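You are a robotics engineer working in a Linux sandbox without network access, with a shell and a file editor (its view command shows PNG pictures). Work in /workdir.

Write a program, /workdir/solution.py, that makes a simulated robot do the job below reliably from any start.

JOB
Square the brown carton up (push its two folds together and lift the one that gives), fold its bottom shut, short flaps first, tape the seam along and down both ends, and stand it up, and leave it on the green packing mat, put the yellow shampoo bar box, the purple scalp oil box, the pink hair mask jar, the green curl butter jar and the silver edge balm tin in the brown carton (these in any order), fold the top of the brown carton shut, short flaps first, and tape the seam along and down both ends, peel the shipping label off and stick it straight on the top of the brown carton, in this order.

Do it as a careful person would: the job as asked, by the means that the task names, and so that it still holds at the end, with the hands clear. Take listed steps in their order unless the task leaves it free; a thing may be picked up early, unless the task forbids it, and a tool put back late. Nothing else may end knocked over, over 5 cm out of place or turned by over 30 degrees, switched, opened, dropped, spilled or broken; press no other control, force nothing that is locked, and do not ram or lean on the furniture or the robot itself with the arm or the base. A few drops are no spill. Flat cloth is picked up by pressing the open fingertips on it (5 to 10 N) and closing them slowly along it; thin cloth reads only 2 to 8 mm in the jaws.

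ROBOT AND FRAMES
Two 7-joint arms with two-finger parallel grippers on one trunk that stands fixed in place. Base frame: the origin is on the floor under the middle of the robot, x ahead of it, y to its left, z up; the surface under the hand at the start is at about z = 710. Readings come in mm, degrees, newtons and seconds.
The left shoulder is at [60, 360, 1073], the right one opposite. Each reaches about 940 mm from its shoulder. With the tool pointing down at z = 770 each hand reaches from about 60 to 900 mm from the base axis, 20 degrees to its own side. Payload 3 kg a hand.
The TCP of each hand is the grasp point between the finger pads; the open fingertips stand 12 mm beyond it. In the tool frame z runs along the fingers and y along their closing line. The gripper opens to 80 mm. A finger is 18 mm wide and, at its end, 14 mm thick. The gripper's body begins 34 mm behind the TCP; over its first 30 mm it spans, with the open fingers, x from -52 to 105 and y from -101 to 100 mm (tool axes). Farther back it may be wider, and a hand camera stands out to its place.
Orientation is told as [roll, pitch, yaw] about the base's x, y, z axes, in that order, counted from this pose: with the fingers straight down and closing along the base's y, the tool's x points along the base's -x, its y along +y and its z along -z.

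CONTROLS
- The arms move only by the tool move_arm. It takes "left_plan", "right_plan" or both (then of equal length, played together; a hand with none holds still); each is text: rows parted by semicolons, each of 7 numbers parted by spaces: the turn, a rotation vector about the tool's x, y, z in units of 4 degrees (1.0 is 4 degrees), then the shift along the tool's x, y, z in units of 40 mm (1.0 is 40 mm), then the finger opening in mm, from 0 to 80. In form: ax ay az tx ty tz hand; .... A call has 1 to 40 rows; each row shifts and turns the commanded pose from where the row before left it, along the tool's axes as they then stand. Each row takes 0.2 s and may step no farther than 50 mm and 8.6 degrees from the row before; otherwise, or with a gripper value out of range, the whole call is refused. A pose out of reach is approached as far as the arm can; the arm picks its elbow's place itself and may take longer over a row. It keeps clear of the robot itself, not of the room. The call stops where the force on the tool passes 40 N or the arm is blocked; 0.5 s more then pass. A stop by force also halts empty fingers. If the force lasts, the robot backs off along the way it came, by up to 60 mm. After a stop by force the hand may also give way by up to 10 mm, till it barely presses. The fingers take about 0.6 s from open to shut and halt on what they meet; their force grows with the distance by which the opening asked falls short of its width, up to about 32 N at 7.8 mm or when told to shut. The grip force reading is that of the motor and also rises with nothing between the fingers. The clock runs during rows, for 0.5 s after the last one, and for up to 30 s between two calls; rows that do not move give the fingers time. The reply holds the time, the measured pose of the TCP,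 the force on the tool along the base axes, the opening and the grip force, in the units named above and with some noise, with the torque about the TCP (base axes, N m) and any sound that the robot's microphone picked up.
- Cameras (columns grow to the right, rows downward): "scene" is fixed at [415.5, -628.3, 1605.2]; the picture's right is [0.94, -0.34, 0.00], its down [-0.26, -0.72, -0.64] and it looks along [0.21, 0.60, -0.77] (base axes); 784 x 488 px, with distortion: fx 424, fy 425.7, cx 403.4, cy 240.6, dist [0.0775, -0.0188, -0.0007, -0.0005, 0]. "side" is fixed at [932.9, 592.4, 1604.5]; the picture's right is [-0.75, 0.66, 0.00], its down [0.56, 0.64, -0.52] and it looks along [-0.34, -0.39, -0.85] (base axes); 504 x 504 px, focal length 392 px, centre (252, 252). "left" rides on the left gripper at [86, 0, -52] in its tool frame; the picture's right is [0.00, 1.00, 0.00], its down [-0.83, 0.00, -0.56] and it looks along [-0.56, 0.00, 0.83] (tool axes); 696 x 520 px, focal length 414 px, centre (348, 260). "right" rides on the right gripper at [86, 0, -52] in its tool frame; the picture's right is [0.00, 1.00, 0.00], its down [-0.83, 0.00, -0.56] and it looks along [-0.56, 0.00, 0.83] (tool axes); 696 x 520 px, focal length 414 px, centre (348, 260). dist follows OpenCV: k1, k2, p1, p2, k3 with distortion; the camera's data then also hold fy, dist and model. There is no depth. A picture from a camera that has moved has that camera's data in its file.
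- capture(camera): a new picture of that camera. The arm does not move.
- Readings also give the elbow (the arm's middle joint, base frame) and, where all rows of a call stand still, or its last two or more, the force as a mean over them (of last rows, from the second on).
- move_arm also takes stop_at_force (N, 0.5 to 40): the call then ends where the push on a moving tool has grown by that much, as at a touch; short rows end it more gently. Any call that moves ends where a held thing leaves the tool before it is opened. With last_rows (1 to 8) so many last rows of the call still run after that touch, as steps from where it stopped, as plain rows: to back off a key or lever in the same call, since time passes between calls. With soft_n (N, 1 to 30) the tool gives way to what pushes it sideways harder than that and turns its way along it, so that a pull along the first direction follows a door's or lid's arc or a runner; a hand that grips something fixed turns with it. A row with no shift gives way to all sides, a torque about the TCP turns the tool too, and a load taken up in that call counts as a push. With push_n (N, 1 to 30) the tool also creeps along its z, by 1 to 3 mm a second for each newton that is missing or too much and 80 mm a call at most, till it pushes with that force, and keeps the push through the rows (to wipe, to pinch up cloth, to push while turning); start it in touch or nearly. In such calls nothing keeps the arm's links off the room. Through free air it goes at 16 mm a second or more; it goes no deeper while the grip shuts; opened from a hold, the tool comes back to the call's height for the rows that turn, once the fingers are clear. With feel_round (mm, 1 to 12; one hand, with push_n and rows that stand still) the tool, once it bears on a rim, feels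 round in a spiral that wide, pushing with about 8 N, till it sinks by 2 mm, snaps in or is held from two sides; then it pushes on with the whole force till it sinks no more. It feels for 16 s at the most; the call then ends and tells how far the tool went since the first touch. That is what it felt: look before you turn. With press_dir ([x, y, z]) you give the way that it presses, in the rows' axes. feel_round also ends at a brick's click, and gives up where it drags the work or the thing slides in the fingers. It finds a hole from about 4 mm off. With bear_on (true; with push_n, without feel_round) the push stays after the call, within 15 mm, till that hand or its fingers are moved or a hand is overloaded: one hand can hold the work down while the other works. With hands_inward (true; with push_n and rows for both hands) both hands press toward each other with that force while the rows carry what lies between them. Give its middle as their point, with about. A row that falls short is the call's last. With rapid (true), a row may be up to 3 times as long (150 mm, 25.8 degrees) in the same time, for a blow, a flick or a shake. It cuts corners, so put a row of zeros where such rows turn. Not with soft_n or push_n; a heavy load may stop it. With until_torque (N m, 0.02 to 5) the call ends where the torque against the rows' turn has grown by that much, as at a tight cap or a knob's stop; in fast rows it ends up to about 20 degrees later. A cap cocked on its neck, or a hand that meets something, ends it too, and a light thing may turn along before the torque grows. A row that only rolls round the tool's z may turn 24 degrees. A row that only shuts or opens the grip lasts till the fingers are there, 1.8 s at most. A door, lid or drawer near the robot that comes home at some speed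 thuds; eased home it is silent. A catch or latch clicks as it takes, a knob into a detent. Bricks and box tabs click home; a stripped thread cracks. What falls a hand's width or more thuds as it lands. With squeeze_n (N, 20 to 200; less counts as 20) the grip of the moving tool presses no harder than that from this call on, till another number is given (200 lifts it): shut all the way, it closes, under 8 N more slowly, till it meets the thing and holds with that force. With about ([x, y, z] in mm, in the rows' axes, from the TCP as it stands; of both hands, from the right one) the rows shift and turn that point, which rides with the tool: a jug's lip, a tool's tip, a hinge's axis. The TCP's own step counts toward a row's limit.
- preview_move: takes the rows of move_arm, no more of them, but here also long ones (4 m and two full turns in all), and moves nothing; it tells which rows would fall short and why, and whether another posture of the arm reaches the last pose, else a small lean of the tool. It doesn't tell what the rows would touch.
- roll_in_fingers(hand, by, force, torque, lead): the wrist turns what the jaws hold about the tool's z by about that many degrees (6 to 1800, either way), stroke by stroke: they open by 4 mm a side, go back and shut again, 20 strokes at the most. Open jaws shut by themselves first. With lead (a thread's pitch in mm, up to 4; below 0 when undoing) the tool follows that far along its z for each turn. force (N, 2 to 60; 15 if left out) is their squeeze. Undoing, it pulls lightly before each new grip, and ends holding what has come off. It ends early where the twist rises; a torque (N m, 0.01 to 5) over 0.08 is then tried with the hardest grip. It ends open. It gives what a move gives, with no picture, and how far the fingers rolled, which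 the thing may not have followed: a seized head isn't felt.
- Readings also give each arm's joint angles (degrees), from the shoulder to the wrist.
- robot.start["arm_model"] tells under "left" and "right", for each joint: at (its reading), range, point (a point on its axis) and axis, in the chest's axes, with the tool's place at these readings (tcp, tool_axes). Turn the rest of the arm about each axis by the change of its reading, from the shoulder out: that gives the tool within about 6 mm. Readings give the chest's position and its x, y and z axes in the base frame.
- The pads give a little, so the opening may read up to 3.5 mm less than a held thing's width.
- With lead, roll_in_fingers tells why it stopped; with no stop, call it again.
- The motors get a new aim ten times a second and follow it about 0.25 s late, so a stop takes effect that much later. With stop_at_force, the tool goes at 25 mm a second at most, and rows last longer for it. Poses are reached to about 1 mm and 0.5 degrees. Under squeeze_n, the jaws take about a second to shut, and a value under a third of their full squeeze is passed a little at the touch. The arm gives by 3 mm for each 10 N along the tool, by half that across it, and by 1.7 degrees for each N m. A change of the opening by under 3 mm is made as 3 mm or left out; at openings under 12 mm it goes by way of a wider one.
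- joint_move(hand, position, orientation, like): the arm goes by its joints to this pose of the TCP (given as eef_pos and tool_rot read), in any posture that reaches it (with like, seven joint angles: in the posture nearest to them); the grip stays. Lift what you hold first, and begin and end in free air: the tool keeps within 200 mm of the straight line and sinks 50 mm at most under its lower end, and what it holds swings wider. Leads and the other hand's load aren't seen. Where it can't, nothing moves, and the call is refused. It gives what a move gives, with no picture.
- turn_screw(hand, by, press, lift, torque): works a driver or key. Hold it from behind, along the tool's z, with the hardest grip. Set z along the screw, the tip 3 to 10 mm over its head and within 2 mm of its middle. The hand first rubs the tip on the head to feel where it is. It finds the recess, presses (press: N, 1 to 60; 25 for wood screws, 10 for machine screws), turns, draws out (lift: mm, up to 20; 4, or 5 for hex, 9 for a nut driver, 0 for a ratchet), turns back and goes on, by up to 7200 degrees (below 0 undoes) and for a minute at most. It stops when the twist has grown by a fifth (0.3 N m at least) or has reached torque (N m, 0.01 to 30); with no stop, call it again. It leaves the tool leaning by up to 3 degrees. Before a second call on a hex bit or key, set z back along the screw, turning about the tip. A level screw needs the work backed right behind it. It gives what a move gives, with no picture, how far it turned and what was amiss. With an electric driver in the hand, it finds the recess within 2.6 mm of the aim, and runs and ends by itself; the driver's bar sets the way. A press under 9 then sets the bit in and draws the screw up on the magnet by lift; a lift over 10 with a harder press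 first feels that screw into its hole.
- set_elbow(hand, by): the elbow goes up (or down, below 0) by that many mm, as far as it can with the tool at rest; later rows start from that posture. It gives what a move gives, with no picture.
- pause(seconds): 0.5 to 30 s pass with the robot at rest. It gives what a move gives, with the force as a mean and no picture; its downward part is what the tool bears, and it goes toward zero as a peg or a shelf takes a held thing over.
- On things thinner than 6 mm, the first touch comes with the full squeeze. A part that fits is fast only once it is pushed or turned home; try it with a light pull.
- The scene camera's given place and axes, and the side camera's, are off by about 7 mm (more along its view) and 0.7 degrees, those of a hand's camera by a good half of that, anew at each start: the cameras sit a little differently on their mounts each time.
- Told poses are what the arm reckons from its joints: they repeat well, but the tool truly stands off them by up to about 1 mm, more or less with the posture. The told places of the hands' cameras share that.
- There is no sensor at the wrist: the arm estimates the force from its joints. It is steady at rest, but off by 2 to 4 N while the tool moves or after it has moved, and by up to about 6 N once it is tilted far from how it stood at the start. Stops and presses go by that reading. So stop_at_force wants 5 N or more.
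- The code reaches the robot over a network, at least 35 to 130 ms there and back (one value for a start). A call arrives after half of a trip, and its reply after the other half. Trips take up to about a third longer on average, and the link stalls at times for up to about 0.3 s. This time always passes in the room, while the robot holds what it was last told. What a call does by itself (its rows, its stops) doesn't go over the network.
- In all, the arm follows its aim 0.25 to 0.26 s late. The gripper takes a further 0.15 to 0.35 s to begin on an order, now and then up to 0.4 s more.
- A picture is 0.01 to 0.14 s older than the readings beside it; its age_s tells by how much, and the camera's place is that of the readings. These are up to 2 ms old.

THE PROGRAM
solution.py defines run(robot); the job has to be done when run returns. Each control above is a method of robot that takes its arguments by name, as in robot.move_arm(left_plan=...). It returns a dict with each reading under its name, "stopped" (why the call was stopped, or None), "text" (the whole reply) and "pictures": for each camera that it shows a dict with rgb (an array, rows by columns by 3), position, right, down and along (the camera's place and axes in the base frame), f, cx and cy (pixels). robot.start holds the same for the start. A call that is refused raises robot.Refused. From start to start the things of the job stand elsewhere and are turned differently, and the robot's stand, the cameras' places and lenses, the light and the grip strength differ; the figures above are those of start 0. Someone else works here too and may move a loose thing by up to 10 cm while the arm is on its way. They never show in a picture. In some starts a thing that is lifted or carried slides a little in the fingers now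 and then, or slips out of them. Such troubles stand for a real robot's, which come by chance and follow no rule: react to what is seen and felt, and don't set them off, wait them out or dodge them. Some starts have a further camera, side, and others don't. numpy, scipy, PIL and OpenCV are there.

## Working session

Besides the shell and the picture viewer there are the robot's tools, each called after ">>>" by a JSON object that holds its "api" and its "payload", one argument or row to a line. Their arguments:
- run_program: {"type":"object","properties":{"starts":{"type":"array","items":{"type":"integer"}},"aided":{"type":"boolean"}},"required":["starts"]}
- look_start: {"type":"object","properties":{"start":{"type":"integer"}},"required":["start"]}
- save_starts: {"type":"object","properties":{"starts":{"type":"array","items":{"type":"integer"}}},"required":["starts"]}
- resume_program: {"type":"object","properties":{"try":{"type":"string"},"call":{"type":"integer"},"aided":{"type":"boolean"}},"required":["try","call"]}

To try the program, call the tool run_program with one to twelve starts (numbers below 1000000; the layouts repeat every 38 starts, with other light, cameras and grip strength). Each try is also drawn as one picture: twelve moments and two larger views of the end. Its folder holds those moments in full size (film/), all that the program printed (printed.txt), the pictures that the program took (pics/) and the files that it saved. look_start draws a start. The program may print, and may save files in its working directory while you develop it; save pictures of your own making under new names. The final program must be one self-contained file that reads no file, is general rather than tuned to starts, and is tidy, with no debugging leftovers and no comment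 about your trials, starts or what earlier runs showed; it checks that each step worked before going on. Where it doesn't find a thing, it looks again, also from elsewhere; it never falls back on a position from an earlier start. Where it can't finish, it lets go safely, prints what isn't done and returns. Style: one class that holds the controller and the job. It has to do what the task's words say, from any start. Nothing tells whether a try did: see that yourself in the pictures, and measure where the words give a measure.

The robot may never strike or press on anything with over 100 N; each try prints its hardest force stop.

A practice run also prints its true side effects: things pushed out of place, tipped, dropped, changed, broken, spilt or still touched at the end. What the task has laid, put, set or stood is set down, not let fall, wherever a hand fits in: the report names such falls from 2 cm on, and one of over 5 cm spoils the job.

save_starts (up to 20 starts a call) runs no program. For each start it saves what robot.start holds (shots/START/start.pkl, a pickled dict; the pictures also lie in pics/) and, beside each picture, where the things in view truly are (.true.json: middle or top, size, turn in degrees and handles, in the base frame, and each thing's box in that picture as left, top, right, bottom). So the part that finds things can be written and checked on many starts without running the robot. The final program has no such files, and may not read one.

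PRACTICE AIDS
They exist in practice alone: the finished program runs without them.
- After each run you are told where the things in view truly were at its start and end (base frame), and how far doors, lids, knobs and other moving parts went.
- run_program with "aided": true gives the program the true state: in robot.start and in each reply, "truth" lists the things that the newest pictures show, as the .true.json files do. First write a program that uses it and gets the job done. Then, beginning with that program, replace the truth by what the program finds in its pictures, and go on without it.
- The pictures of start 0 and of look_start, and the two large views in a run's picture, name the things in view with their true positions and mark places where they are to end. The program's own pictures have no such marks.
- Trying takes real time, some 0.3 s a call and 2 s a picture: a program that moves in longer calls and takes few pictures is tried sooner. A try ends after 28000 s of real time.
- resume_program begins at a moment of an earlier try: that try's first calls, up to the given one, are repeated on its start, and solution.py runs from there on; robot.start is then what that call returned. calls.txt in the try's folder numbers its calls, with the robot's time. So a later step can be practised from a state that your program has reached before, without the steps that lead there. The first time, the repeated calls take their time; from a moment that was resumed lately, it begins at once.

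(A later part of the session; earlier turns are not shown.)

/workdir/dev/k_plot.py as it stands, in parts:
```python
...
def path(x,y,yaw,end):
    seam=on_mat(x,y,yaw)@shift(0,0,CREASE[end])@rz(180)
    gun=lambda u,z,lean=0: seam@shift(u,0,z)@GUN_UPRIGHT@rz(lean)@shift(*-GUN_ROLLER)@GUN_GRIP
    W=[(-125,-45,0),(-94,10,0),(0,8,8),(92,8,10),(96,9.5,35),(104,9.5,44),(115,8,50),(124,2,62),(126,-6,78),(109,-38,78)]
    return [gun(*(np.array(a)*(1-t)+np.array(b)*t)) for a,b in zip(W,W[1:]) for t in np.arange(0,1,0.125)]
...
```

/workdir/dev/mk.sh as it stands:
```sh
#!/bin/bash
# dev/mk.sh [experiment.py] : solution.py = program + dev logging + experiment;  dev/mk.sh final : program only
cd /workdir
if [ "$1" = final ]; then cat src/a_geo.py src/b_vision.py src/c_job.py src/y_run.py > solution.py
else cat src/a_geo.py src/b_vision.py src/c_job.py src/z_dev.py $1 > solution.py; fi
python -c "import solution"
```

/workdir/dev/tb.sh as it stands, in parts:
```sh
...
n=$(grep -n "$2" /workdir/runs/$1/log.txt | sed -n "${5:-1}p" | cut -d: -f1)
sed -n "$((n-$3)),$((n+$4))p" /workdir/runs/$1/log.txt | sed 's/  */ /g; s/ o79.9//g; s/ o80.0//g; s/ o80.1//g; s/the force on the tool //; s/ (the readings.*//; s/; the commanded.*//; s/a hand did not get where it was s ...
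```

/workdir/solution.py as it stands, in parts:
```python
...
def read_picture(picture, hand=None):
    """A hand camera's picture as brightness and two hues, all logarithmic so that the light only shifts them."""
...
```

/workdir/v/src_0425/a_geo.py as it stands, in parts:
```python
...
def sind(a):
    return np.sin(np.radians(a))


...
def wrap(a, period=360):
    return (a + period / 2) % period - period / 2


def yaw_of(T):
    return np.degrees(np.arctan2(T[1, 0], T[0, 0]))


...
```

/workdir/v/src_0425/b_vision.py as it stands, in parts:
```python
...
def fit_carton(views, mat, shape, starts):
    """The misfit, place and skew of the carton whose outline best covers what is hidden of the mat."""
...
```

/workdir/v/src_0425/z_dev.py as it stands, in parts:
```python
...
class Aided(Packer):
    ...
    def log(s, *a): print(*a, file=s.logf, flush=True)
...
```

View /workdir/v/m.png

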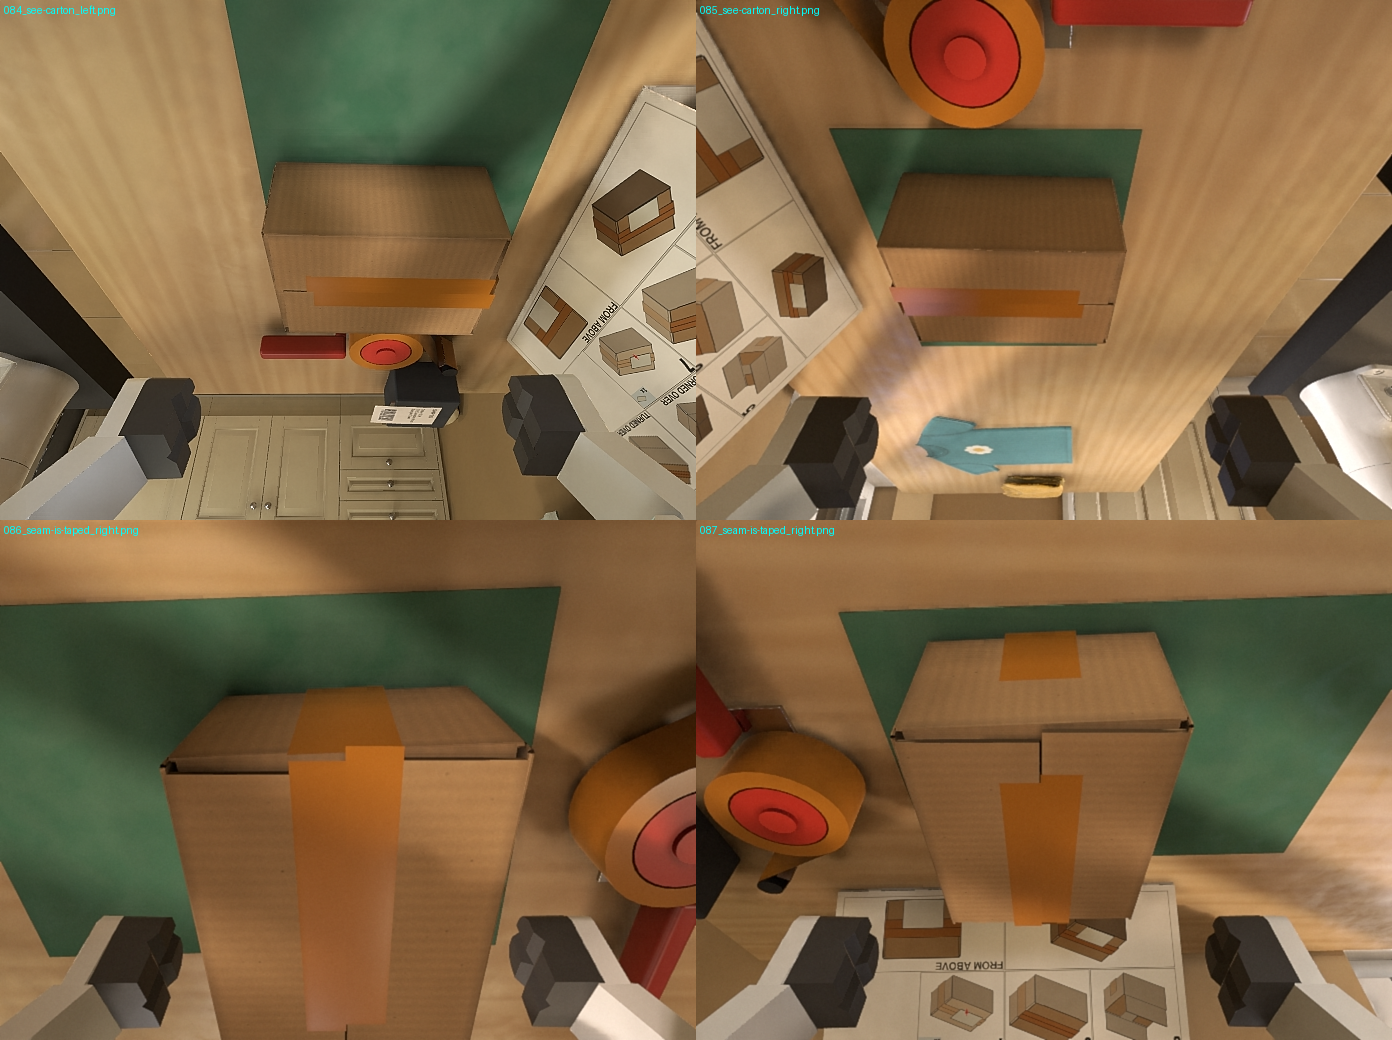

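View /workdir/v/m2.png

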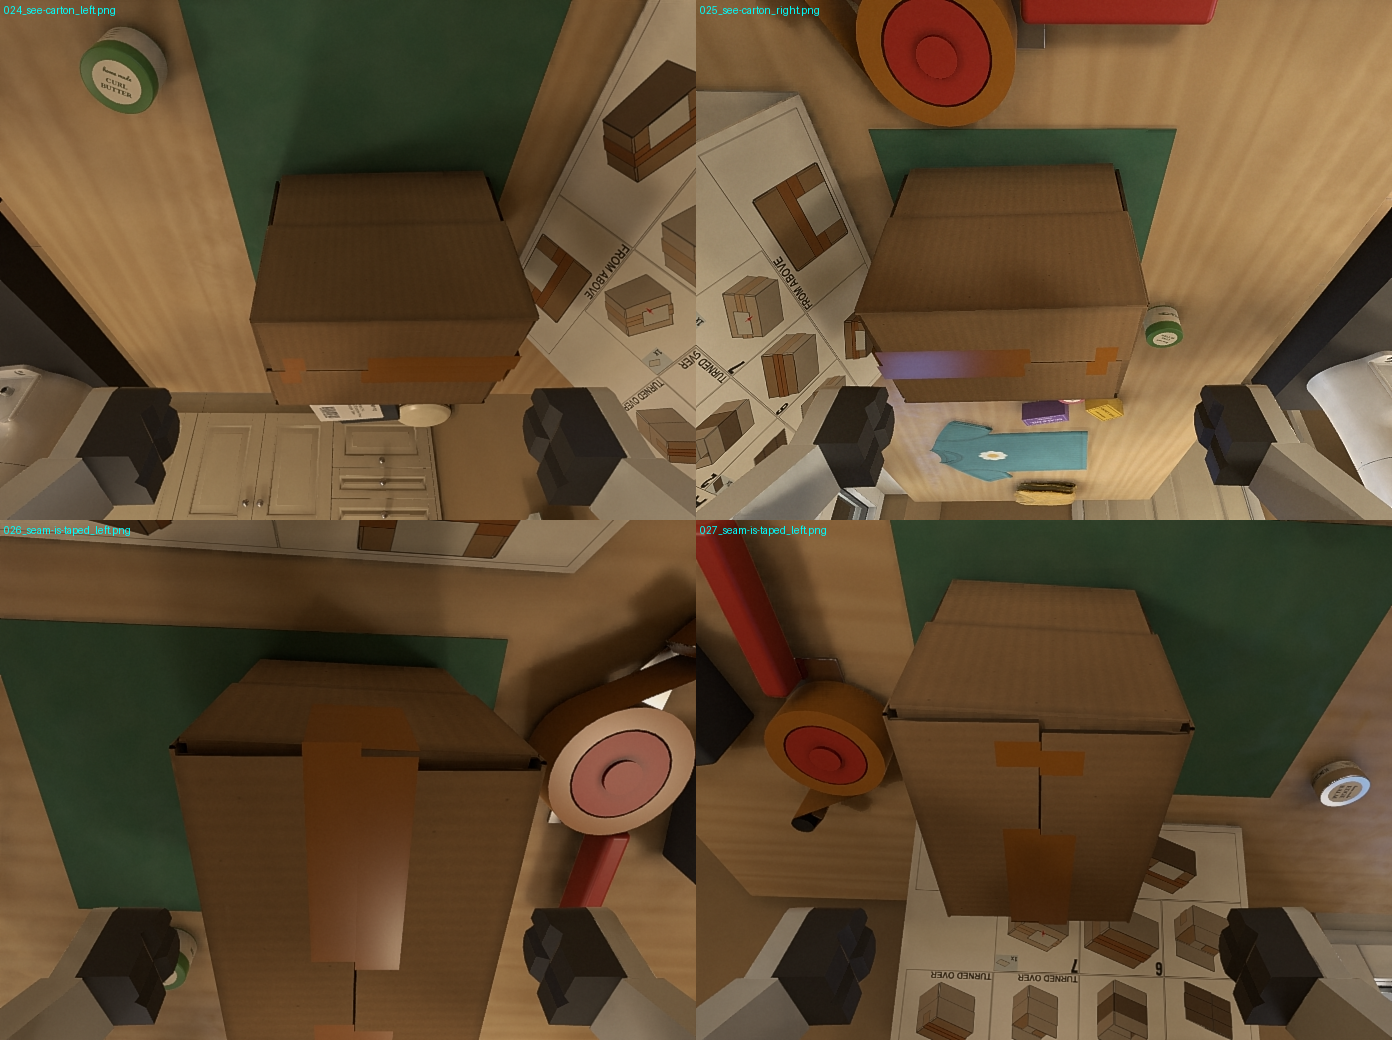

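```bash
cd /workdir && cat > dev/tp.py <<'E'
import sys,glob,re
for d in sorted(glob.glob('/workdir/runs/%s_*'%sys.argv[1])):
    L=open(d+'/log.txt').read().split('\n')
    idx=[i for i,l in enumerate(L) if re.search(r'#\d+ tape_seam',l)]
    groups=[]
    for i in idx:
        if not groups or any(L[j].startswith('LOOK') for j in range(groups[-1][-1],i)): groups.append([i])
        else: groups[-1].append(i)
    for g in groups:
        a,b=g[0],g[-1]
        pre=[l for l in L[:a] if l.startswith('LOOK')][-1]; post=[l for l in L[b:] if l.startswith('LOOK')][:1]
        und=any('UNDONE tape_seam' in l for l in L[b:b+32])
        snd=''
        fs=[]
        for l in L[a:b+1]:
            m=re.search(r'#\d+ (\w+):(\d+).*\| (\[.*?\]) F\[(.*?)\] M(\S+) o(\S+)',l)
            if not m: continue
            h=l.split('heard:')[1] if 'heard:' in l else ''
            s=h.count('rip')*'r'+h.count('snap')*'S'
            if m.group(1)=='tape_seam' : snd+=(s or '-')+' '; fs.append(m.group(4).split(',')[2])
            else: snd+=s
        f=lambda l: re.search(r"\('(\w)\w+.*?\) (\[.*?\] \S+ skew \S+) off (\S+ \S+)",l).groups()
        print(d[-3:], 'BAD' if und else 'ok ', f(pre)[0], f(pre)[1], '->', f(post[0])[2] if post else '', '|', snd, '|', ' '.join(fs[2:9]))
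E
python dev/tp.py 078
```

```text
114 ok  b [637,-24] -2.3 skew 4 -> [0,-4] 2 | - - rrr- r rrr - rrrr - - rr - - S - -  | -7 0 7 8 -2 0 -7
114 BAD t [638,-23] 2.5 skew -2 -> [0,9] -4 | - - rrr- r rrr r rr - - - - - S - -  | -7 5 6 6 1 1 -7
114 ok  t [638,-14] -2.0 skew -3 -> [2,-1] 0 | - - rrr- r rrrr - rrr - - rr - S - -  | -5 3 8 9 0 1 -6
115 BAD b [670,75] -9.9 skew 1 -> [-2,0] -2 | - - rrr- r rrr - rrr - r - S  | -6 2 8 7 0 1 -4
115 BAD b [668,75] -11.4 skew 0 -> [-2,1] 1 | - - rrr- r - rrr - rrr - r - S  | -5 9 5 9 8 0 1
118 ok  b [624,-65] -1.0 skew 0 -> [3,-2] 1 | - - rrr- r rrr - rrr - r rr - - - S - -  | -4 3 7 8 0 0 -3
118 ok  t [612,-56] 5.2 skew -2 -> [2,0] -1 | - - rrr- r rrr - rrrr - - rrrS - - - S - -  | -7 0 11 12 0 2 -3
120 ok  b [623,-60] -1.0 skew 2 -> [1,-4] 2 | - - rrr- r rrr - rrr - r rr - - - - - S  | -5 4 8 10 3 3 -3
120 BAD t [609,-52] 7.2 skew -1 -> [-2,6] -5 | - - rrr- r rrr - rrr - - - - S - -  | -6 1 8 10 2 0 -4
120 ok  t [607,-46] 2.2 skew -3 -> [2,0] 0 | - - rrr- r - rrr - rrr - - rrrS - - - - - S  | -5 8 5 8 8 2 3
121 ok  b [672,21] -6.6 skew 2 -> [1,7] -0 | - - rrr- r rrr - rrrr - - rr - - - - - S  | -5 4 8 8 2 3 -6
121 ok  t [658,35] -1.6 skew -3 -> [1,4] -1 | - - rrr- r rrr - rrr - - rr rS - S  | -4 7 14 14 4 5 -5
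122 ok  b [622,78] -2.5 skew 0 -> [0,-6] 3 | - - rrr- r rrr - rr r r r S - -  | -2 6 10 10 4 4 -2
122 BAD t [609,84] 5.2 skew -2 -> [0,2] -2 | - - rrr- r - rrr - rrr - - - S  | -1 12 8 14 15 8 7
122 BAD t [609,86] 3.7 skew -2 -> [0,0] 0 | - - rrr- r rrr - rrrr - - - S  | 0 12 16 19 7 7 8
122 BAD t [609,86] 3.7 skew -2 -> [0,0] 0 | - - rrr- r - rrr - rrr - - - S  | 0 13 10 11 13 5 6
124 ok  b [621,-62] -1.8 skew 1 -> [2,0] 3 | - - rrr- r rrr - rrrr r - rr - - S - -  | -4 3 11 9 1 3 -6
124 BAD t [609,-60] 6.0 skew -2 -> [7,10] -3 | - - rrr- - r rrr - rrrr - - - - - S - -  | -7 -2 2 11 12 2 4
124 ok  t [616,-50] 3.0 skew -2 -> [4,0] 0 | - - rrr- - r rrr - rrrr - r r rS - S  | -6 -5 2 7 8 0 3
125 BAD b [669,72] -10.3 skew 1 -> [-2,-2] 4 | - - rrr- r - - rrr - rrrrr - - - S  | -3 17 10 8 11 11 4
125 ok  b [667,70] -6.6 skew 1 -> [1,-2] 0 | - - rrr- r - rrr - rrrr - - rr - - - - - S  | -2 14 10 12 12 5 7
125 ok  t [670,76] -5.3 skew -2 -> [1,4] -1 | - - rrr- r rrrr - rrr - - rrrS - - - - - S  | -1 7 12 13 5 7 -1
127 BAD b [623,36] -1.0 skew 2 -> [2,-8] 3 | - - rrr- r rrr - r rS - - - - S - -  | -4 2 8 8 2 3 -3
127 ok  b [625,28] 2.2 skew 4 -> [4,-1] -0 | - - rrr- r r - rrS - r rr - - - S - -  | -3 4 10 11 5 6 -2
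127 ok  t [620,43] 5.2 skew -2 -> [2,0] -0 | - - rrr- r - rrr r rrrr - - rrrS - - S - -  | -1 5 7 13 14 3 5
128 ok  b [637,-22] -1.0 skew 2 -> [4,-4] 1 | - - rrr- r rrr - rrrr - - rr - - S - -  | -6 5 7 9 1 2 -5
128 ok  t [638,-21] 4.7 skew -2 -> [2,2] -1 | - - rrr- r rrrr - rrr - - rr rS - S  | -5 3 10 11 2 3 -5
129 ok  b [620,-24] 1.0 skew 4 -> [4,-8] 1 | - - rrr- r - rrr - rrrr - - rr - - S - -  | -10 5 1 3 4 -4 -3
129 ok  t [609,-18] 5.5 skew -2 -> [4,5] -3 | - - rrr- r rrr - rrr - - rr rrSS - S  | -8 3 8 8 0 1 -7
130 ok  b [638,-23] -1.8 skew 1 -> [1,-5] 2 | - - rrr- r rrr - rrrr - - rr - S - -  | -6 3 7 9 2 2 -3
130 ok  t [642,-24] 5.2 skew -2 -> [3,1] 0 | - - rrr- r rrr - rrrr - - rr rrSS - S  | -7 4 7 7 2 2 -3
```

```bash
cd /workdir && for s in 114 127 124; do n=$(grep -n "UNDONE tape_seam" runs/078_start$s/log.txt | head -1 | cut -d: -f1); echo == $s; sed -n "$((n-60)),$((n-8))p" runs/078_start$s/log.txt | grep "LOOK\|tape_seam\|bear_down\|dab:1192" | sed 's/  */ /g; s/ M[-0-9.]*//g; s/ o[0-9.]*//g; s/ G\[.*t[0-9]*//' | cut -c1-170; done
```

```text
== 114
LOOK 81 ('top', 62, -10) [638,-23] 2.5 skew -2ff [-1,4] 2 C[646,-99,764] y-179 t90 btf=51 ftf=53 ltf=89 rtf=89
 734 #375 tape_seam:1203 [553,-27,909] F[0,1,-1] | [582,-260,927] F[1,2,-6] C[646,-99,764] y-179 t90 btf=51 ftf=53 ltf=89 rtf=89 rw=87 
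 736 #376 bear_down:719 [552,-30,832] F[-2,-3,10] | [582,-260,928] F[1,1,-7] C[639,-92,764] y178 t90 btf=90 ftf=90 rbf=90 rtf=90 rw=87 
 738 #377 bear_down:725 [552,-30,832] F[-2,-1,14] | [582,-260,928] F[1,1,-8] C[639,-92,764] y178 t90 btf=90 ftf=90 rbf=90 rtf=90 rw=87 
 743 #378 tape_seam:1206 [552,-30,832] F[-2,-1,14] | [808,-17,956] F[-2,1,-7] C[639,-92,764] y178 t90 btf=90 ftf=90 rbf=90 rtf=90 rw=87 
 746 #381 dab:1192 [552,-30,832] F[-2,-1,14] | [797,-16,951] F[-2,-1,-6] C[639,-92,764] y178 t90 btf=90 ftf=90 rbf=90 rtf=90 rw=87 
 748 #384 dab:1192 [552,-30,832] F[-2,-1,15] | [797,-16,965] F[-2,0,-7] C[639,-92,764] y178 t90 btf=90 ftf=90 rbf=90 rtf=90 rw=87 
 750 #387 dab:1192 [552,-30,832] F[-2,-1,15] | [797,-16,984] F[-4,0,-7] C[639,-92,764] y178 t90 btf=90 ftf=90 rbf=90 rtf=90 rw=87 
 752 #388 tape_seam:1210 [552,-30,832] F[-2,-1,14] | [768,-18,1024] F[-2,1,-7] C[639,-92,764] y178 t90 btf=90 ftf=90 rbf=90 rtf=90 rw=87 
 754 #389 tape_seam:1213 [552,-30,832] F[-1,-1,14] | [767,-18,1011] F[0,1,5] C[639,-92,764] y178 t90 btf=90 ftf=90 rbf=90 rtf=90 rw=87 heard: rip
 759 #390 tape_seam:1218 [552,-30,832] F[-1,-1,14] | [648,-21,1014] F[0,1,6] C[639,-92,764] y178 t90 btf=90 ftf=90 rbf=90 rtf=90 rw=87 heard: rip, rip, rip
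 764 #391 tape_seam:1219 [665,165,897] F[-2,0,-1] | [647,-22,1014] F[-1,0,6] C[639,-92,764] y178 t90 bbf=90 btf=90 ftf=90 ltf=90 rtf=90 heard: rip
 772 #392 tape_seam:1220 [665,165,897] F[-3,0,-2] | [466,-29,996] F[1,-1,1] C[639,-92,764] y178 t90 bbf=90 btf=90 ftf=90 ltf=90 rtf=90 heard: rip, rip
 773 #393 tape_seam:1221 [673,-5,869] F[-1,3,-2] | [467,-30,995] F[-3,-2,1] C[639,-92,764] y178 t90 btf=90 ftf=90 ltf=90 lw=87 rtf=90 
 775 #394 bear_down:719 [673,-6,833] F[-5,3,12] | [466,-29,996] F[-1,0,0] C[639,-92,764] y178 t90 btf=90 ftf=90 ltf=90 lw=87 rtf=90 
 781 #395 tape_seam:1223 [674,-6,833] F[-3,2,13] | [341,-33,881] F[-2,1,-7] C[640,-92,764] y178 t90 btf=90 ftf=90 ltf=90 lw=87 rtf=90 
 784 #396 tape_seam:1224 [676,-6,833] F[4,0,11] | [352,-32,847] F[-11,1,-5] C[643,-93,764] y178 t90 btf=90 ftf=90 ltf=90 lw=87 rtf=90 
 787 #397 tape_seam:1227 [676,-6,833] F[4,-1,10] | [412,-31,922] F[-3,1,-8] C[643,-93,764] y178 t90 btf=90 ftf=90 ltf=90 lw=87 rtf=90 
 788 #398 tape_seam:1227 [676,-6,833] F[4,-1,10] | [423,-30,929] F[-3,1,-8] C[643,-93,764] y178 t90 btf=90 ftf=90 ltf=90 lw=87 rtf=90 
 789 #399 tape_seam:1227 [676,-6,833] F[4,-1,11] | [433,-30,936] F[-4,1,-7] C[643,-93,764] y178 t90 btf=90 ftf=90 ltf=90 lw=87 rtf=90 heard: snap
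 791 #400 tape_seam:1233 [676,-6,833] F[4,-1,10] | [402,-31,955] F[0,-1,-8] C[643,-93,764] y178 t90 btf=90 ftf=90 ltf=90 lw=87 rtf=90 
 794 #401 tape_seam:1235 [672,195,947] F[-1,-1,-1] | [507,-219,1027] F[-1,2,-7] C[642,-93,764] y178 t90 bbf=90 btf=90 ftf=90 ltf=90 rtf=90 
LOOK 85 ('top', 90, 90) [638,-14] -2.0 skew -3ff [0,9] -4 C[642,-93,764] y178 t90 btf=90 ftf=90 ltf=90 rtf=90
== 127
LOOK 19 ('bottom', 90, 0) [624,32] -0.0 skew 2ff [5,4] -0 C[621,-49,838] y0 t90 lbf=88 lw=88 rbf=90
LOOK 21 ('bottom', 90, 52) [623,36] -1.0 skew 2ff [-1,4] -1 C[619,-47,838] y0 t90 bbf=51 fbf=51 lbf=89 lw=87 rbf=90
 167 #89 tape_seam:1203 [538,37,985] F[0,1,0] | [593,-204,929] F[0,0,-2] C[619,-47,838] y0 t90 bbf=51 fbf=51 lbf=89 lw=87 rbf=90 
 169 #90 bear_down:719 [537,35,910] F[0,4,20] | [592,-204,929] F[-1,-1,-1] C[621,-58,838] y2 t90 bbf=83 fbf=86 lbf=90 lw=87 rbf=90 
 175 #91 tape_seam:1206 [536,36,909] F[0,4,20] | [796,30,1030] F[-2,-3,-1] C[621,-57,838] y2 t90 bbf=83 fbf=86 lbf=90 lw=87 rbf=90 
 177 #94 dab:1192 [536,36,909] F[0,3,21] | [785,31,1025] F[-4,-2,-3] C[621,-58,838] y2 t90 bbf=83 fbf=86 lbf=90 lw=87 rbf=90 
 180 #97 dab:1192 [536,36,909] F[0,4,21] | [785,32,1040] F[-3,-3,-4] C[621,-58,838] y2 t90 bbf=83 fbf=86 lbf=90 lw=87 rbf=90 
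 182 #100 dab:1192 [536,36,909] F[0,2,20] | [785,31,1058] F[-2,-1,-2] C[621,-58,838] y2 t90 bbf=83 fbf=86 lbf=90 lw=87 rbf=90 
 184 #101 tape_seam:1210 [536,36,909] F[0,3,20] | [757,32,1098] F[-2,-1,-4] C[621,-58,838] y2 t90 bbf=83 fbf=86 lbf=90 lw=87 rbf=90 
 186 #102 tape_seam:1213 [536,36,905] F[1,1,8] | [755,32,1082] F[-5,-3,2] C[621,-56,838] y2 t90 bbf=90 fbf=90 lbf=90 lw=88 heard: rip
 191 #103 tape_seam:1218 [536,36,905] F[1,2,7] | [635,35,1085] F[-1,-2,8] C[621,-56,838] y2 t90 bbf=90 fbf=90 lbf=90 lw=88 heard: rip, rip, rip
 196 #104 tape_seam:1219 [661,222,973] F[-1,0,3] | [635,35,1085] F[-2,-3,8] C[621,-56,838] y2 t90 bbf=90 fbf=90 lbf=90 rbf=90 rw=88 
 203 #105 tape_seam:1220 [661,222,973] F[1,1,3] | [456,39,1068] F[-3,-3,2] C[621,-55,838] y2 t90 bbf=90 lbf=90 lw=88 rbf=90 rw=88 heard: rip
 205 #106 tape_seam:1221 [658,51,944] F[0,1,-2] | [456,38,1068] F[-4,-3,3] C[621,-55,838] y2 t90 bbf=90 fbf=90 lbf=90 rbf=90 rw=88 heard: snap, rip
 207 #107 bear_down:719 [658,51,905] F[-2,3,5] | [455,38,1068] F[-3,-4,3] C[621,-55,838] y2 t90 bbf=90 fbf=90 lbf=90 rbf=90 rw=88 
 208 #108 bear_down:725 [658,51,904] F[-5,3,12] | [455,38,1068] F[-3,-4,3] C[621,-55,838] y2 t90 bbf=90 fbf=90 lbf=90 rbf=90 rw=88 
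 213 #109 tape_seam:1223 [658,50,904] F[-4,2,12] | [331,43,956] F[-4,-3,-3] C[621,-56,838] y2 t90 bbf=90 fbf=90 lbf=90 rbf=90 rw=88 
 216 #110 tape_seam:1224 [660,51,904] F[4,1,10] | [345,42,923] F[-12,-2,-2] C[624,-55,838] y2 t90 bbf=90 fbf=90 lbf=90 rbf=90 rw=88 
 219 #111 tape_seam:1227 [660,51,904] F[4,1,9] | [402,41,997] F[-5,-1,-2] C[624,-55,838] y2 t90 bbf=90 fbf=90 lbf=90 rbf=90 rw=88 
 220 #112 tape_seam:1227 [660,51,904] F[3,2,10] | [413,41,1004] F[-2,-3,-1] C[624,-55,838] y2 t90 bbf=90 fbf=90 lbf=90 rbf=90 rw=88 
 221 #113 tape_seam:1227 [660,51,904] F[2,2,10] | [422,40,1010] F[-7,-2,-2] C[624,-55,838] y2 t90 bbf=90 fbf=90 lbf=90 rbf=90 rw=88 heard: snap
 223 #114 tape_seam:1233 [660,51,904] F[4,2,10] | [392,41,1030] F[-3,-3,-3] C[624,-55,838] y2 t90 bbf=90 fbf=90 lbf=90 rbf=90 rw=88 
 226 #115 tape_seam:1235 [658,251,1020] F[0,0,1] | [495,-151,1099] F[-3,-3,-2] C[623,-55,838] y2 t90 bbf=90 fbf=90 lbf=90 rbf=90 rw=88 
== 124
LOOK 80 ('top', 62, -10) [609,-60] 6.0 skew -2ff [-13,2] 4 C[618,-134,764] y-175 t90 btf=51 ftf=53 ltf=89 rtf=89
 706 #359 tape_seam:1203 [522,-69,909] F[2,-2,-1] | [690,-313,929] F[1,1,-4] C[618,-134,764] y-175 t90 btf=51 ftf=53 ltf=89 rtf=89 rw=87 
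 708 #360 bear_down:719 [523,-72,836] F[1,-2,18] | [690,-313,930] F[0,1,-5] C[610,-128,764] y-179 t90 btf=86 fbf=90 ftf=83 rtf=90 rw=87 
 714 #361 tape_seam:1206 [523,-71,831] F[1,-3,9] | [778,-42,956] F[0,-2,-6] C[610,-128,764] y-179 t90 btf=90 fbf=90 ftf=90 rtf=90 rw=87 
 716 #364 dab:1192 [523,-71,831] F[1,-2,10] | [768,-42,951] F[0,-1,-5] C[610,-128,764] y-179 t90 btf=90 fbf=90 ftf=90 rtf=90 rw=87 
 719 #367 dab:1192 [523,-71,831] F[1,-2,9] | [767,-42,966] F[-3,-2,-6] C[610,-128,764] y-179 t90 btf=90 fbf=90 ftf=90 rtf=90 rw=87 
 722 #370 dab:1192 [523,-71,831] F[1,-2,10] | [768,-42,984] F[-1,-2,-5] C[610,-128,764] y-179 t90 btf=90 fbf=90 ftf=90 rtf=90 rw=87 
 724 #371 tape_seam:1210 [523,-71,831] F[1,-2,9] | [738,-45,1024] F[1,0,-7] C[610,-128,764] y-179 t90 btf=90 fbf=90 ftf=90 rtf=90 rw=87 
 726 #372 tape_seam:1213 [523,-71,831] F[1,-2,8] | [737,-46,1007] F[0,0,-2] C[610,-128,764] y-179 t90 btf=90 fbf=90 ftf=90 rtf=90 rw=87 
 727 #373 tape_seam:1213 [523,-71,831] F[2,-2,8] | [737,-46,1007] F[0,0,2] C[610,-128,764] y-179 t90 btf=90 fbf=90 ftf=90 rtf=90 rw=87 heard: rip
 732 #374 tape_seam:1218 [523,-71,831] F[2,-3,7] | [620,-57,1009] F[3,0,11] C[610,-128,764] y-179 t90 btf=90 fbf=90 ftf=90 rtf=90 rw=87 heard: rip, rip, rip
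 737 #375 tape_seam:1219 [624,130,900] F[3,-2,0] | [619,-58,1009] F[3,-2,12] C[610,-128,764] y-179 t90 bbf=90 btf=90 ftf=90 ltf=90 rtf=90 
 744 #376 tape_seam:1220 [624,130,900] F[2,-3,2] | [441,-76,991] F[3,0,2] C[610,-128,764] y-179 t90 bbf=90 btf=90 ltf=90 rtf=90 rw=87 heard: rip, rip, rip, rip
 746 #377 tape_seam:1221 [642,-39,869] F[3,2,0] | [440,-77,991] F[0,-1,4] C[610,-128,764] y-179 t90 btf=90 ftf=90 ltf=90 lw=87 rtf=90 
 748 #378 bear_down:719 [642,-41,831] F[0,0,9] | [440,-76,991] F[-1,1,2] C[610,-128,764] y-179 t90 btf=90 ftf=90 ltf=90 lw=87 rtf=90 
 749 #379 bear_down:725 [642,-41,831] F[0,0,13] | [440,-76,991] F[0,1,1] C[610,-128,764] y-179 t90 btf=90 ftf=90 ltf=90 lw=87 rtf=90 
 755 #380 tape_seam:1223 [642,-41,831] F[0,0,14] | [317,-89,878] F[0,-1,-6] C[610,-128,764] y-179 t90 btf=90 ftf=90 ltf=90 lw=87 rtf=90 
 758 #381 tape_seam:1224 [645,-40,831] F[7,0,10] | [329,-87,846] F[-12,0,-6] C[622,-126,764] y-177 t90 btf=90 ftf=90 ltf=90 lw=87 rtf=90 
 761 #382 tape_seam:1227 [644,-40,831] F[5,0,10] | [387,-80,919] F[-2,0,-8] C[622,-126,764] y-177 t90 btf=90 ftf=90 ltf=90 lw=87 rtf=90 
 762 #383 tape_seam:1227 [644,-40,831] F[5,0,10] | [398,-80,926] F[-2,-1,-4] C[622,-126,764] y-177 t90 btf=90 ftf=90 ltf=90 lw=87 rtf=90 
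 763 #384 tape_seam:1227 [644,-40,831] F[6,0,10] | [407,-79,932] F[-4,-2,-4] C[622,-126,764] y-177 t90 btf=90 ftf=90 ltf=90 lw=87 rtf=90 heard: snap
 765 #385 tape_seam:1233 [644,-40,831] F[5,0,10] | [376,-82,952] F[1,-1,-6] C[622,-126,764] y-177 t90 btf=90 ftf=90 ltf=90 lw=87 rtf=90 
 768 #386 tape_seam:1235 [642,160,947] F[2,-1,1] | [480,-265,1023] F[-1,-2,-7] C[622,-126,764] y-177 t90 btf=90 ftf=90 ltf=90 lw=87 rtf=90 
LOOK 84 ('top', 90, 52) [616,-50] 3.0 skew -2ff [7,10] -3 C[622,-126,764] y-177 t90 btf=90 ftf=90 ltf=90 rtf=90
```

```bash
cd /workdir && sed -n 1,260p src/b_vision.py
```

```text
# ---------------------------------------------------------------------- pictures


def read_picture(picture, hand=None):
    """A hand camera's picture as brightness and two hues, all logarithmic so that the light only shifts them."""
    rgb = cv2.GaussianBlur(np.asarray(picture['rgb'], np.float32), (0, 0), 1.0)
    red, green, blue = np.moveaxis(np.log(rgb + 4), 2, 0)
    told = shift(*picture['position'])
    told[:3, :3] = Rotation.from_matrix(np.c_[picture['right'], picture['down'], picture['along']]).as_matrix()
    rows, columns = np.indices(red.shape)
    fingers = (rows > picture['cy'] + 112) & (np.abs(columns - picture['cx']) > 108)
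    warmth, tint = red - blue, 2 * green - red - blue
    wood = (warmth > 0.1) & (warmth < 1.1) & (np.abs(tint - 0.1) < 0.3) & ~fingers
    if wood.mean() > 0.1:
        # Colour cast and sheen are taken out by giving the table the same tint all over the picture.
        usual = np.median(tint[wood])
        local = cv2.medianBlur(np.uint8(np.where(wood, tint, usual)[::4, ::4] * 200 + 100), 41)
        tint = tint - (cv2.resize(np.float32(local), tint.shape[::-1]) - 100) / 200 + 0.15
    return SimpleNamespace(hand=hand, told=told, pose=told, f=picture['f'], centre=np.array([picture['cx'], picture['cy']]) - 0.5,
                           free=np.float32(~fingers), light=np.log(rgb.mean(2) + 4), warmth=warmth, tint=tint,
                           greenness=rgb[..., 1] - rgb[..., 0] + 0.01)


def all_of(*margins):
    """Evidence from -1 to 1 that all of these margins are positive."""
    return np.clip(np.minimum.reduce(margins) / 0.08, -1, 1).astype(np.float32)


def colour(view, name):
    warmth, tint = view.warmth, view.tint
    if name == 'green':
        return all_of(tint - warmth * 0.8 + 0.05, tint - 0.25, warmth + 0.35)
    if name == 'yellow':
        return all_of(tint - 0.3, warmth - tint + 0.05)
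    if name == 'purple':
        return all_of(-0.1 - tint, 0.3 - warmth)
    if name == 'pink':
        return all_of(-0.1 - tint, warmth + 0.4 * tint + 0.1, 1.05 - warmth)
    return all_of(-0.25 - tint, warmth - 0.9)


def project(view, points):
    local = apply(inv(view.pose), points)
    return (view.centre + view.f * local[..., :2] / np.maximum(local[..., 2:], 1)).astype(np.float32)


def sample(view, image, points):
    """The image where these points (rows by columns by 3) show; 0 outside it and behind the fingers."""
    pixels = project(view, points)
    inside = cv2.remap(view.free, pixels, None, cv2.INTER_LINEAR) > 0.99
    return cv2.remap(np.float32(image), pixels, None, cv2.INTER_LINEAR) * inside


def plan_view(view, image, middle, half, z, scale=1.0):
    """The image laid out on the level plane at height z: rows along x, columns along y, scale mm apart."""
    corner = np.asarray(middle, float)[:2] - half
    size = np.int32(2 * np.ones(2) * half / scale) + 1
    grid = np.moveaxis(np.indices(size), 0, 2) * scale + corner
    values = sample(view, image, np.dstack([grid, np.full(size, z)]))
    return SimpleNamespace(eye=view.pose[:3, 3], corner=corner, z=z, scale=scale, grid=grid, values=values)


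def outline(plan, parts):
    """The cells of a plan view that these convex parts, each given by its corners, hide from the camera."""
    mask = np.zeros(plan.values.shape, np.uint8)
    for points in parts:
        rays = points - plan.eye
        spots = plan.eye[:2] + rays[:, :2] * (plan.z - plan.eye[2]) / np.minimum(rays[:, 2:], -20)
        hull = cv2.convexHull(np.int32((spots - plan.corner)[:, ::-1] * 16 / plan.scale))
        cv2.fillConvexPoly(mask, hull, 1, shift=4)
    return mask


def cover(plans, parts):
    """The evidence under the outline of these parts, in square mm."""
    return sum(cv2.sumElems(cv2.bitwise_and(p.values, p.values, mask=outline(p, parts)))[0] * p.scale ** 2 for p in plans)


def climb(score, start, strides, halvings=5):
    """Pattern search. Returns the best score and where it was found."""
    at, strides = np.array(start, float), np.array(strides, float)
    best = score(at)
    for _ in range(halvings + 1):
        for _ in range(12):
            before = best
            for stride in np.diag(strides)[strides > 0]:
                for sign in SIDES:
                    value = score(at + sign * stride)
                    if value > best:
                        best, at = value, at + sign * stride
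                        break
            if best == before:
                break
        strides = strides / 2
    return best, at


def cuboid(xs, ys, zs):
    return np.array(list(itertools.product(xs, ys, zs)), float)


def cylinder(x, y, radius, zs):
    return np.array([(x + radius * cosd(a), y + radius * sind(a), z) for a in range(0, 360, 15) for z in zs])


def along_lines(view, lines, offsets, count=20):
    """The brightness along these lines and beside them: lines by offsets (in pixels) by points."""
    ends = project(view, np.asarray(lines, float))
    way = ends[:, 1] - ends[:, 0]
    normal = way[:, ::-1] * [1, -1] / np.maximum(norm(way, axis=1, keepdims=True), 1e-6)
    points = ends[:, None, :1] + np.linspace(0.08, 0.92, count)[:, None] * way[:, None, None]
    points = (points + np.reshape(offsets, (-1, 1, 1)) * normal[:, None, None]).reshape(-1, count, 2).astype(np.float32)
    light = cv2.remap(view.light, points, None, cv2.INTER_LINEAR)
    light[cv2.remap(view.free, points, None, cv2.INTER_LINEAR) < 0.99] = np.nan
    return light.reshape(len(ends), len(offsets), count)


def edge_strength(view, lines):
    """From 0 to 1 for each line: how much of it lies on an edge in the picture."""
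    light = along_lines(view, lines, (-2, 0, 2))
    return np.nan_to_num(np.minimum((light.max(1) - light.min(1)) / 0.15, 1)).mean(1)


# ---------------------------------------------------------------------- the mat, and the cameras' mounts


def find_mat(views):
    """The middle of the mat, from what green shows inside its border and not outside it; None if too little does."""
    plans = [plan_view(v, colour(v, 'green') > 0, (680, 60), np.array([400, 520]), MAT, 4.0) for v in views]
    green = np.max([p.values for p in plans], 0)
    inner, border, outer = (cv2.boxFilter(green, -1, tuple(np.int32(MAT_HALF[::-1] / 4 + grow) * 2 + 1), normalize=False,
                                          borderType=cv2.BORDER_CONSTANT) for grow in (-4, 0, 4))
    score = (border - inner) - 2 * (outer - border) + 0.1 * inner
    best = np.unravel_index(score.argmax(), score.shape)
    return plans[0].grid[best] if border[best] > 400 else None


def mat_edges(view, mat, parts):
    """Where the mat's edges show beside the parts: rows of the ray in the camera's frame, the axis and the side."""
    hidden = plan_view(view, view.free, mat, MAT_HALF + 30, MAT, 2.0)
    covered = cv2.dilate(outline(hidden, parts), np.ones((9, 9)))
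    offsets = np.arange(-14, 14.1, 0.5)
    rows = []
    for axis, side in itertools.product((0, 1), SIDES):
        for along in np.arange(18 - MAT_HALF[1 - axis], MAT_HALF[1 - axis] - 17, 14):
            points = np.tile([*mat, MAT - 0.5], (len(offsets), 1))
            points[:, axis] += side * (MAT_HALF[axis] + offsets)
            points[:, 1 - axis] += along
            green = sample(view, view.greenness, points[None])[0]
            inside, outside = np.median(green[:8]), np.median(green[-8:])
            if not green.all() or inside < 3 or outside > -3 or covered[tuple(np.int32((points[28, :2] - hidden.corner) / 2))]:
                continue
            share = np.clip((green - outside) / (inside - outside) * 1.6 - 0.3, 0, 1)
            if share[:10].min() > 0.6 and share[-10:].max() < 0.4:
                local = apply(inv(view.pose), points[0] + (share.sum() - 0.5) * (points[1] - points[0]))
                rows.append([*local / norm(local), axis, side])
    return np.reshape(rows, (-1, 5))


def mount(values):
    T = shift(*values[:3])
    T[:3, :3] = Rotation.from_rotvec(np.radians(values[3:6])).as_matrix()
    return T


def calibrate(sightings, mat):
    """The middle of the mat and the error of each camera's mount that make all sightings of the mat's edges agree."""
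    def misfit(p):
        mounts = {'left': mount(p[2:8]), 'right': mount(p[8:])}
        gaps = []
        for hand, told, rows in sightings:
            pose = told @ mounts[hand]
            rays, axis = rows[:, :3] @ pose[:3, :3].T, np.int32(rows[:, 3])
            spots = pose[:3, 3] + rays * (MAT - 0.5 - pose[2, 3]) / rays[:, 2:]
            gap = (spots[np.arange(len(axis)), axis] - p[axis] - rows[:, 4] * MAT_HALF[axis]) * rays[:, 2] ** 2
            gaps.append(0.5 * gap / (1 + (gap / 1.5) ** 2) ** 0.25)
        return np.concatenate(gaps + [(p[:2] - mat) / 30, p[2:] / np.tile([3, 3, 4, 0.4, 0.4, 0.4], 2)])

    p = least_squares(misfit, np.r_[mat, np.zeros(12)], max_nfev=20).x
    return p[:2], {'left': mount(p[2:8]), 'right': mount(p[8:])}


# ---------------------------------------------------------------------- the carton


def flap_corners(end, axis, side, angle):
    """Crease, tip, tip, crease of a short (axis 0) or long (axis 1) flap that is folded in by this angle."""
    out, half = (LONG, WIDE) if axis == 0 else (WIDE, LONG)
    crease = CREASE[end] - (4 if axis == 0 else 0)
    corners = np.array([(side * (out + BOARD * cosd(angle) - r * sind(angle)), s * (half - 2), crease + r * cosd(angle) + BOARD * sind(angle))
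                        for r, s in ((0, -1), (FLAP, -1), (FLAP, 1), (0, 1))])
    return corners if axis == 0 else corners[:, [1, 0, 2]]


def carton_parts(shape, skew=0.0, bend=0.0):
    """The carton as convex parts in its own frame."""
    if shape == FLAT:
        return [cuboid(FLAT_HALF[0] * np.array(SIDES), FLAT_HALF[1] * np.array(SIDES), (0, 10))]
    if shape == LYING:
        box = cuboid(FLAT_HALF[0] * np.array(SIDES), (LONG + BOARD) * np.array(SIDES), (0, 2 * (WIDE + BOARD)))
        return [box + np.outer(box[:, 2] - WIDE - BOARD, [0, sind(skew), 0])]
    end, shorts, longs = shape
    parts = [cuboid((LONG + BOARD) * np.array(SIDES), (WIDE + BOARD) * np.array(SIDES), (0, CREASE[end]))]
    parts += [flap_corners(end, axis, side, angle) for axis, angle in enumerate((shorts + bend, longs)) for side in SIDES if angle < 80]
    return [p + np.outer(p[:, 1], [sind(skew), 0, 0]) for p in parts]


def placed(T, parts):
    return [apply(T, p) for p in parts]


def off_mat(views, mat, scale):
    """Plan views of the mat, positive where something hides it."""
    return [plan_view(v, -colour(v, 'green'), mat, MAT_HALF - 3, MAT, scale) for v in views]


def misfit_of(plans, parts):
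    """The share of these parts' outline, with a margin round it, on which the pictures say otherwise."""
    wrong = area = 1.0
    for plan in plans:
        inside = outline(plan, parts)
        near = (cv2.dilate(inside, np.ones((61, 61))) > 0) & (plan.values != 0)
        wrong += ((plan.values > 0) != inside)[near].sum()
        area += near.sum()
    return wrong / area


def fit_carton(views, mat, shape, starts):
    """The misfit, place and skew of the carton whose outline best covers what is hidden of the mat."""
    def parts(p):
        return placed(on_mat(*p[:3]), carton_parts(shape, *p[3:]))

    def score(plans):
        return lambda p: cover(plans, parts(p)) - 3 * p[3] ** 2 - 0.5 * p[4] ** 2

    rough, fine = off_mat(views, mat, 3.0), off_mat(views, mat, 1.0)
    tries = [climb(score(rough), (*T[:2, 3], yaw_of(T), 0, 0), (16, 16, 6, 0, 0), 2) for T in starts]
    _, p = climb(score(fine), max(tries, key=lambda t: t[0])[1], (4, 4, 2, 2 * (shape != FLAT), 6 * (shape == OPEN_WIDE)), 3)
    return misfit_of(fine, parts(p)), on_mat(*p[:3]), p[3]


def flat_marks(views, place):
    """How plainly the two slits, and the outline, of the flat carton show at this place."""
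    x, y = FLAT_HALF
    slits = [[(s * (x - FLAP), LONG - WIDE + d, 11), (s * x, LONG - WIDE + d, 11)] for s in SIDES for d in (-4, -2, 0, 2, 4)]
    corners = [(x, y, 9), (x, -y, 9), (-x, -y, 9), (-x, y, 9)]
    dark, rim = [], []
    for view in views:
        light = along_lines(view, apply(place, slits), (-7, 0, 7))
        dark.append(np.nan_to_num(np.minimum((np.minimum(light[:, 0], light[:, 2]) - light[:, 1]) / 0.25, 1)).mean(1).reshape(2, -1).max(1))
        rim.append(edge_strength(view, apply(place, list(zip(corners, np.roll(corners, 1, 0))))))
    return np.max(dark, 0).mean() + 0.5 * np.max(rim, 0).mean()


def find_flat(views, mat):
    """The marks' score and the place of the flat carton, wherever it lies on or partly on the mat."""
    rough = off_mat(views, mat, 4.0)
    hidden = np.max([p.values for p in rough], 0) > 0
```

```bash
cd /workdir && dev/mk.sh && cat > dev/y1.py <<'E'
import sys,glob,pickle; sys.path.insert(0,'/workdir')
from solution import *
def load(f):
    d=pickle.load(open(f,'rb')); p=dict(d['pic']); p['rgb']=cv2.imread(f[:-4]+'.png')[:,:,::-1]
    h=f[:-4].split('_')[-1]; v=read_picture(p,h); v.pose=v.told@d['mounts'][h]; return v,d
def true(d):
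    T={t['name']:t for t in d['truth']}; c=T['brown carton']
    w=[t['now'] for n,t in T.items() if 'now' in t and n.endswith(('left wall','right wall'))]
    return c,T,w
if __name__=='__main__':
    v,d=load('/workdir/runs/078_start127/021_see-carton_right.pkl')
    for t in d['truth']:
        if 'carton' in t['name']: print({k:t[k] for k in t if k!='box'})
E
python dev/y1.py
```

```text
{'name': 'brown carton', 'centre': [619.0, -47.0, 838.0], 'size': [210.0, 101.0, 4.0], 'yaw': 0.0, 'tilt': 90, 'foot_top_z': [788.0, 889.0]}
{'name': 'brown carton inside', 'top': [619.0, 30.0, 883.0], 'size': [198.0, 138.0], 'yaw': 0.0}
{'name': 'brown carton front bottom flap', 'centre': [619.0, -17.0, 913.0], 'handles': [[585.0, 6.0, 932.0]], 'moves': 'turns', 'axis': [-1.0, 0.0, 0.0], 'pivot': [619.0, -47.0, 889.0], 'now': 51.4, 'shut_open': [90.0, 0.0]}
{'name': 'brown carton back bottom flap', 'centre': [625.0, 77.0, 913.0], 'handles': [[659.0, 54.0, 932.0]], 'moves': 'turns', 'axis': [1.0, 0.0, 0.0], 'pivot': [625.0, 107.0, 889.0], 'now': 51.2, 'shut_open': [90.0, 0.0]}
{'name': 'brown carton back wall', 'centre': [625.0, 107.0, 838.0], 'moves': 'turns', 'axis': [0.0, 0.0, 1.0], 'pivot': [730.0, 105.0, 838.0], 'now': 92.6, 'shut_open': [90.0, 0.0]}
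{'name': 'brown carton left bottom flap', 'centre': [554.0, 29.0, 886.0], 'handles': [[584.0, 51.0, 886.0]], 'moves': 'turns', 'axis': [0.04, 1.0, 0.0], 'pivot': [515.0, 30.0, 885.0], 'now': 89.0, 'shut_open': [90.0, 0.0]}
{'name': 'brown carton right bottom flap', 'centre': [691.0, 32.0, 885.0], 'handles': [[660.0, 9.0, 886.0]], 'moves': 'turns', 'axis': [-0.04, -1.0, 0.0], 'pivot': [729.0, 30.0, 885.0], 'now': 89.7, 'shut_open': [90.0, 0.0]}
{'name': 'brown carton left wall', 'centre': [515.0, 30.0, 838.0], 'moves': 'turns', 'axis': [0.0, 0.0, 1.0], 'pivot': [520.0, 105.0, 838.0], 'now': 87.4, 'shut_open': [90.0, 0.0]}
```

```bash
cd /workdir && cat > dev/y2.py <<'E'
import sys; sys.path.insert(0,'/workdir/dev')
from y1 import *
def truth(d):
    T={t['name']:t for t in d['truth']}
    try:
        a=np.array(T['brown carton']['centre'][:2]); b=np.array(T['brown carton back wall']['centre'][:2])
    except KeyError: return None
    yaw=wrap(T['brown carton']['yaw'],180)
    if 'brown carton left wall' in T:
        e=np.array(T['brown carton back wall']['pivot'][:2])-T['brown carton left wall']['pivot'][:2]; yaw=wrap(np.degrees(np.arctan2(e[1],e[0])),180)
    fl=[t['now'] for n,t in T.items() if n.endswith('flap') and ('front' in n or 'back' in n)]
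    return (a+b)/2,yaw,fl,T['brown carton']['centre'][2]
rows={}
for f in sorted(glob.glob('/workdir/runs/078_*/*see-carton_right.pkl')):
    d=pickle.load(open(f,'rb')); t=truth(d)
    if t is None or abs(t[1])>20: continue
    end='bottom' if t[3]>800 else 'top'
    T={x['name']:x for x in d['truth']}
    fl=[T[n]['now'] for n in ('brown carton front %s flap'%end,'brown carton back %s flap'%end) if n in T]
    if not fl or min(fl)<40: continue
    shape=(end,90,52 if min(fl)<70 else 90)
    n=int(f.split('/')[-1][:3]); g=glob.glob(f.rsplit('/',1)[0]+'/%03d_see-carton_left.pkl'%(n-1))[0]
    vr,_=load(f); vl,_=load(g)
    o=[]
    for views in ([vl,vr],[vr],[vl]):
        m,P,sk=fit_carton(views,d['mat'],shape,[d['guess']])
        dy=P[1,3]-t[0][1]; dyaw=wrap(yaw_of(P)-t[1],180)
        o+=[P[0,3]-t[0][0],dy-100*sind(dyaw),dy+100*sind(dyaw)]
    rows.setdefault(shape,[]).append(o)
for s,r in rows.items():
    r=np.array(r); print(s,len(r),'(dx,near,far) both|right|left\n mean',np.round(r.mean(0),1),'\n std ',np.round(r.std(0),1),'\n max ',np.round(np.abs(r).max(0),1))
E
python dev/y2.py
```

```text
('bottom', 90, 52) 12 (dx,near,far) both|right|left
 mean [-0.1  2.  -2.  -2.7  3.3  3.5  2.6 -3.  -3.2] 
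 std  [2.6 2.2 2.9 1.8 1.8 2.1 1.6 2.4 2.1] 
 max  [3.5 7.4 5.6 5.6 8.  9.  4.5 5.  5.2]
('bottom', 90, 90) 15 (dx,near,far) both|right|left
 mean [-0.4  2.4 -1.3 -2.3  4.2  2.3  2.2 -2.9 -3.1] 
 std  [2.9 4.  3.9 3.  4.9 2.8 2.  2.6 2.6] 
 max  [ 5.  11.6  9.1  7.  16.3  8.2  5.3  5.4  6.4]
('top', 90, 52) 11 (dx,near,far) both|right|left
 mean [-0.4 -1.8  2.3  0.6  1.7  3.3 -2.5 -2.4 -2.2] 
 std  [1.2 2.5 2.1 1.3 1.2 2.3 1.4 2.2 1.9] 
 max  [2.5 4.8 7.5 2.5 5.  9.3 5.  4.4 4.1]
('top', 90, 90) 32 (dx,near,far) both|right|left
 mean [-0.5  0.5  2.   0.7  1.9  2.6 -2.5 -2.6 -2.2] 
 std  [1.4 2.1 1.8 1.9 1.4 1.7 2.  1.8 1.8] 
 max  [3.  4.5 7.  7.  5.6 7.5 7.5 4.6 4.8]
```

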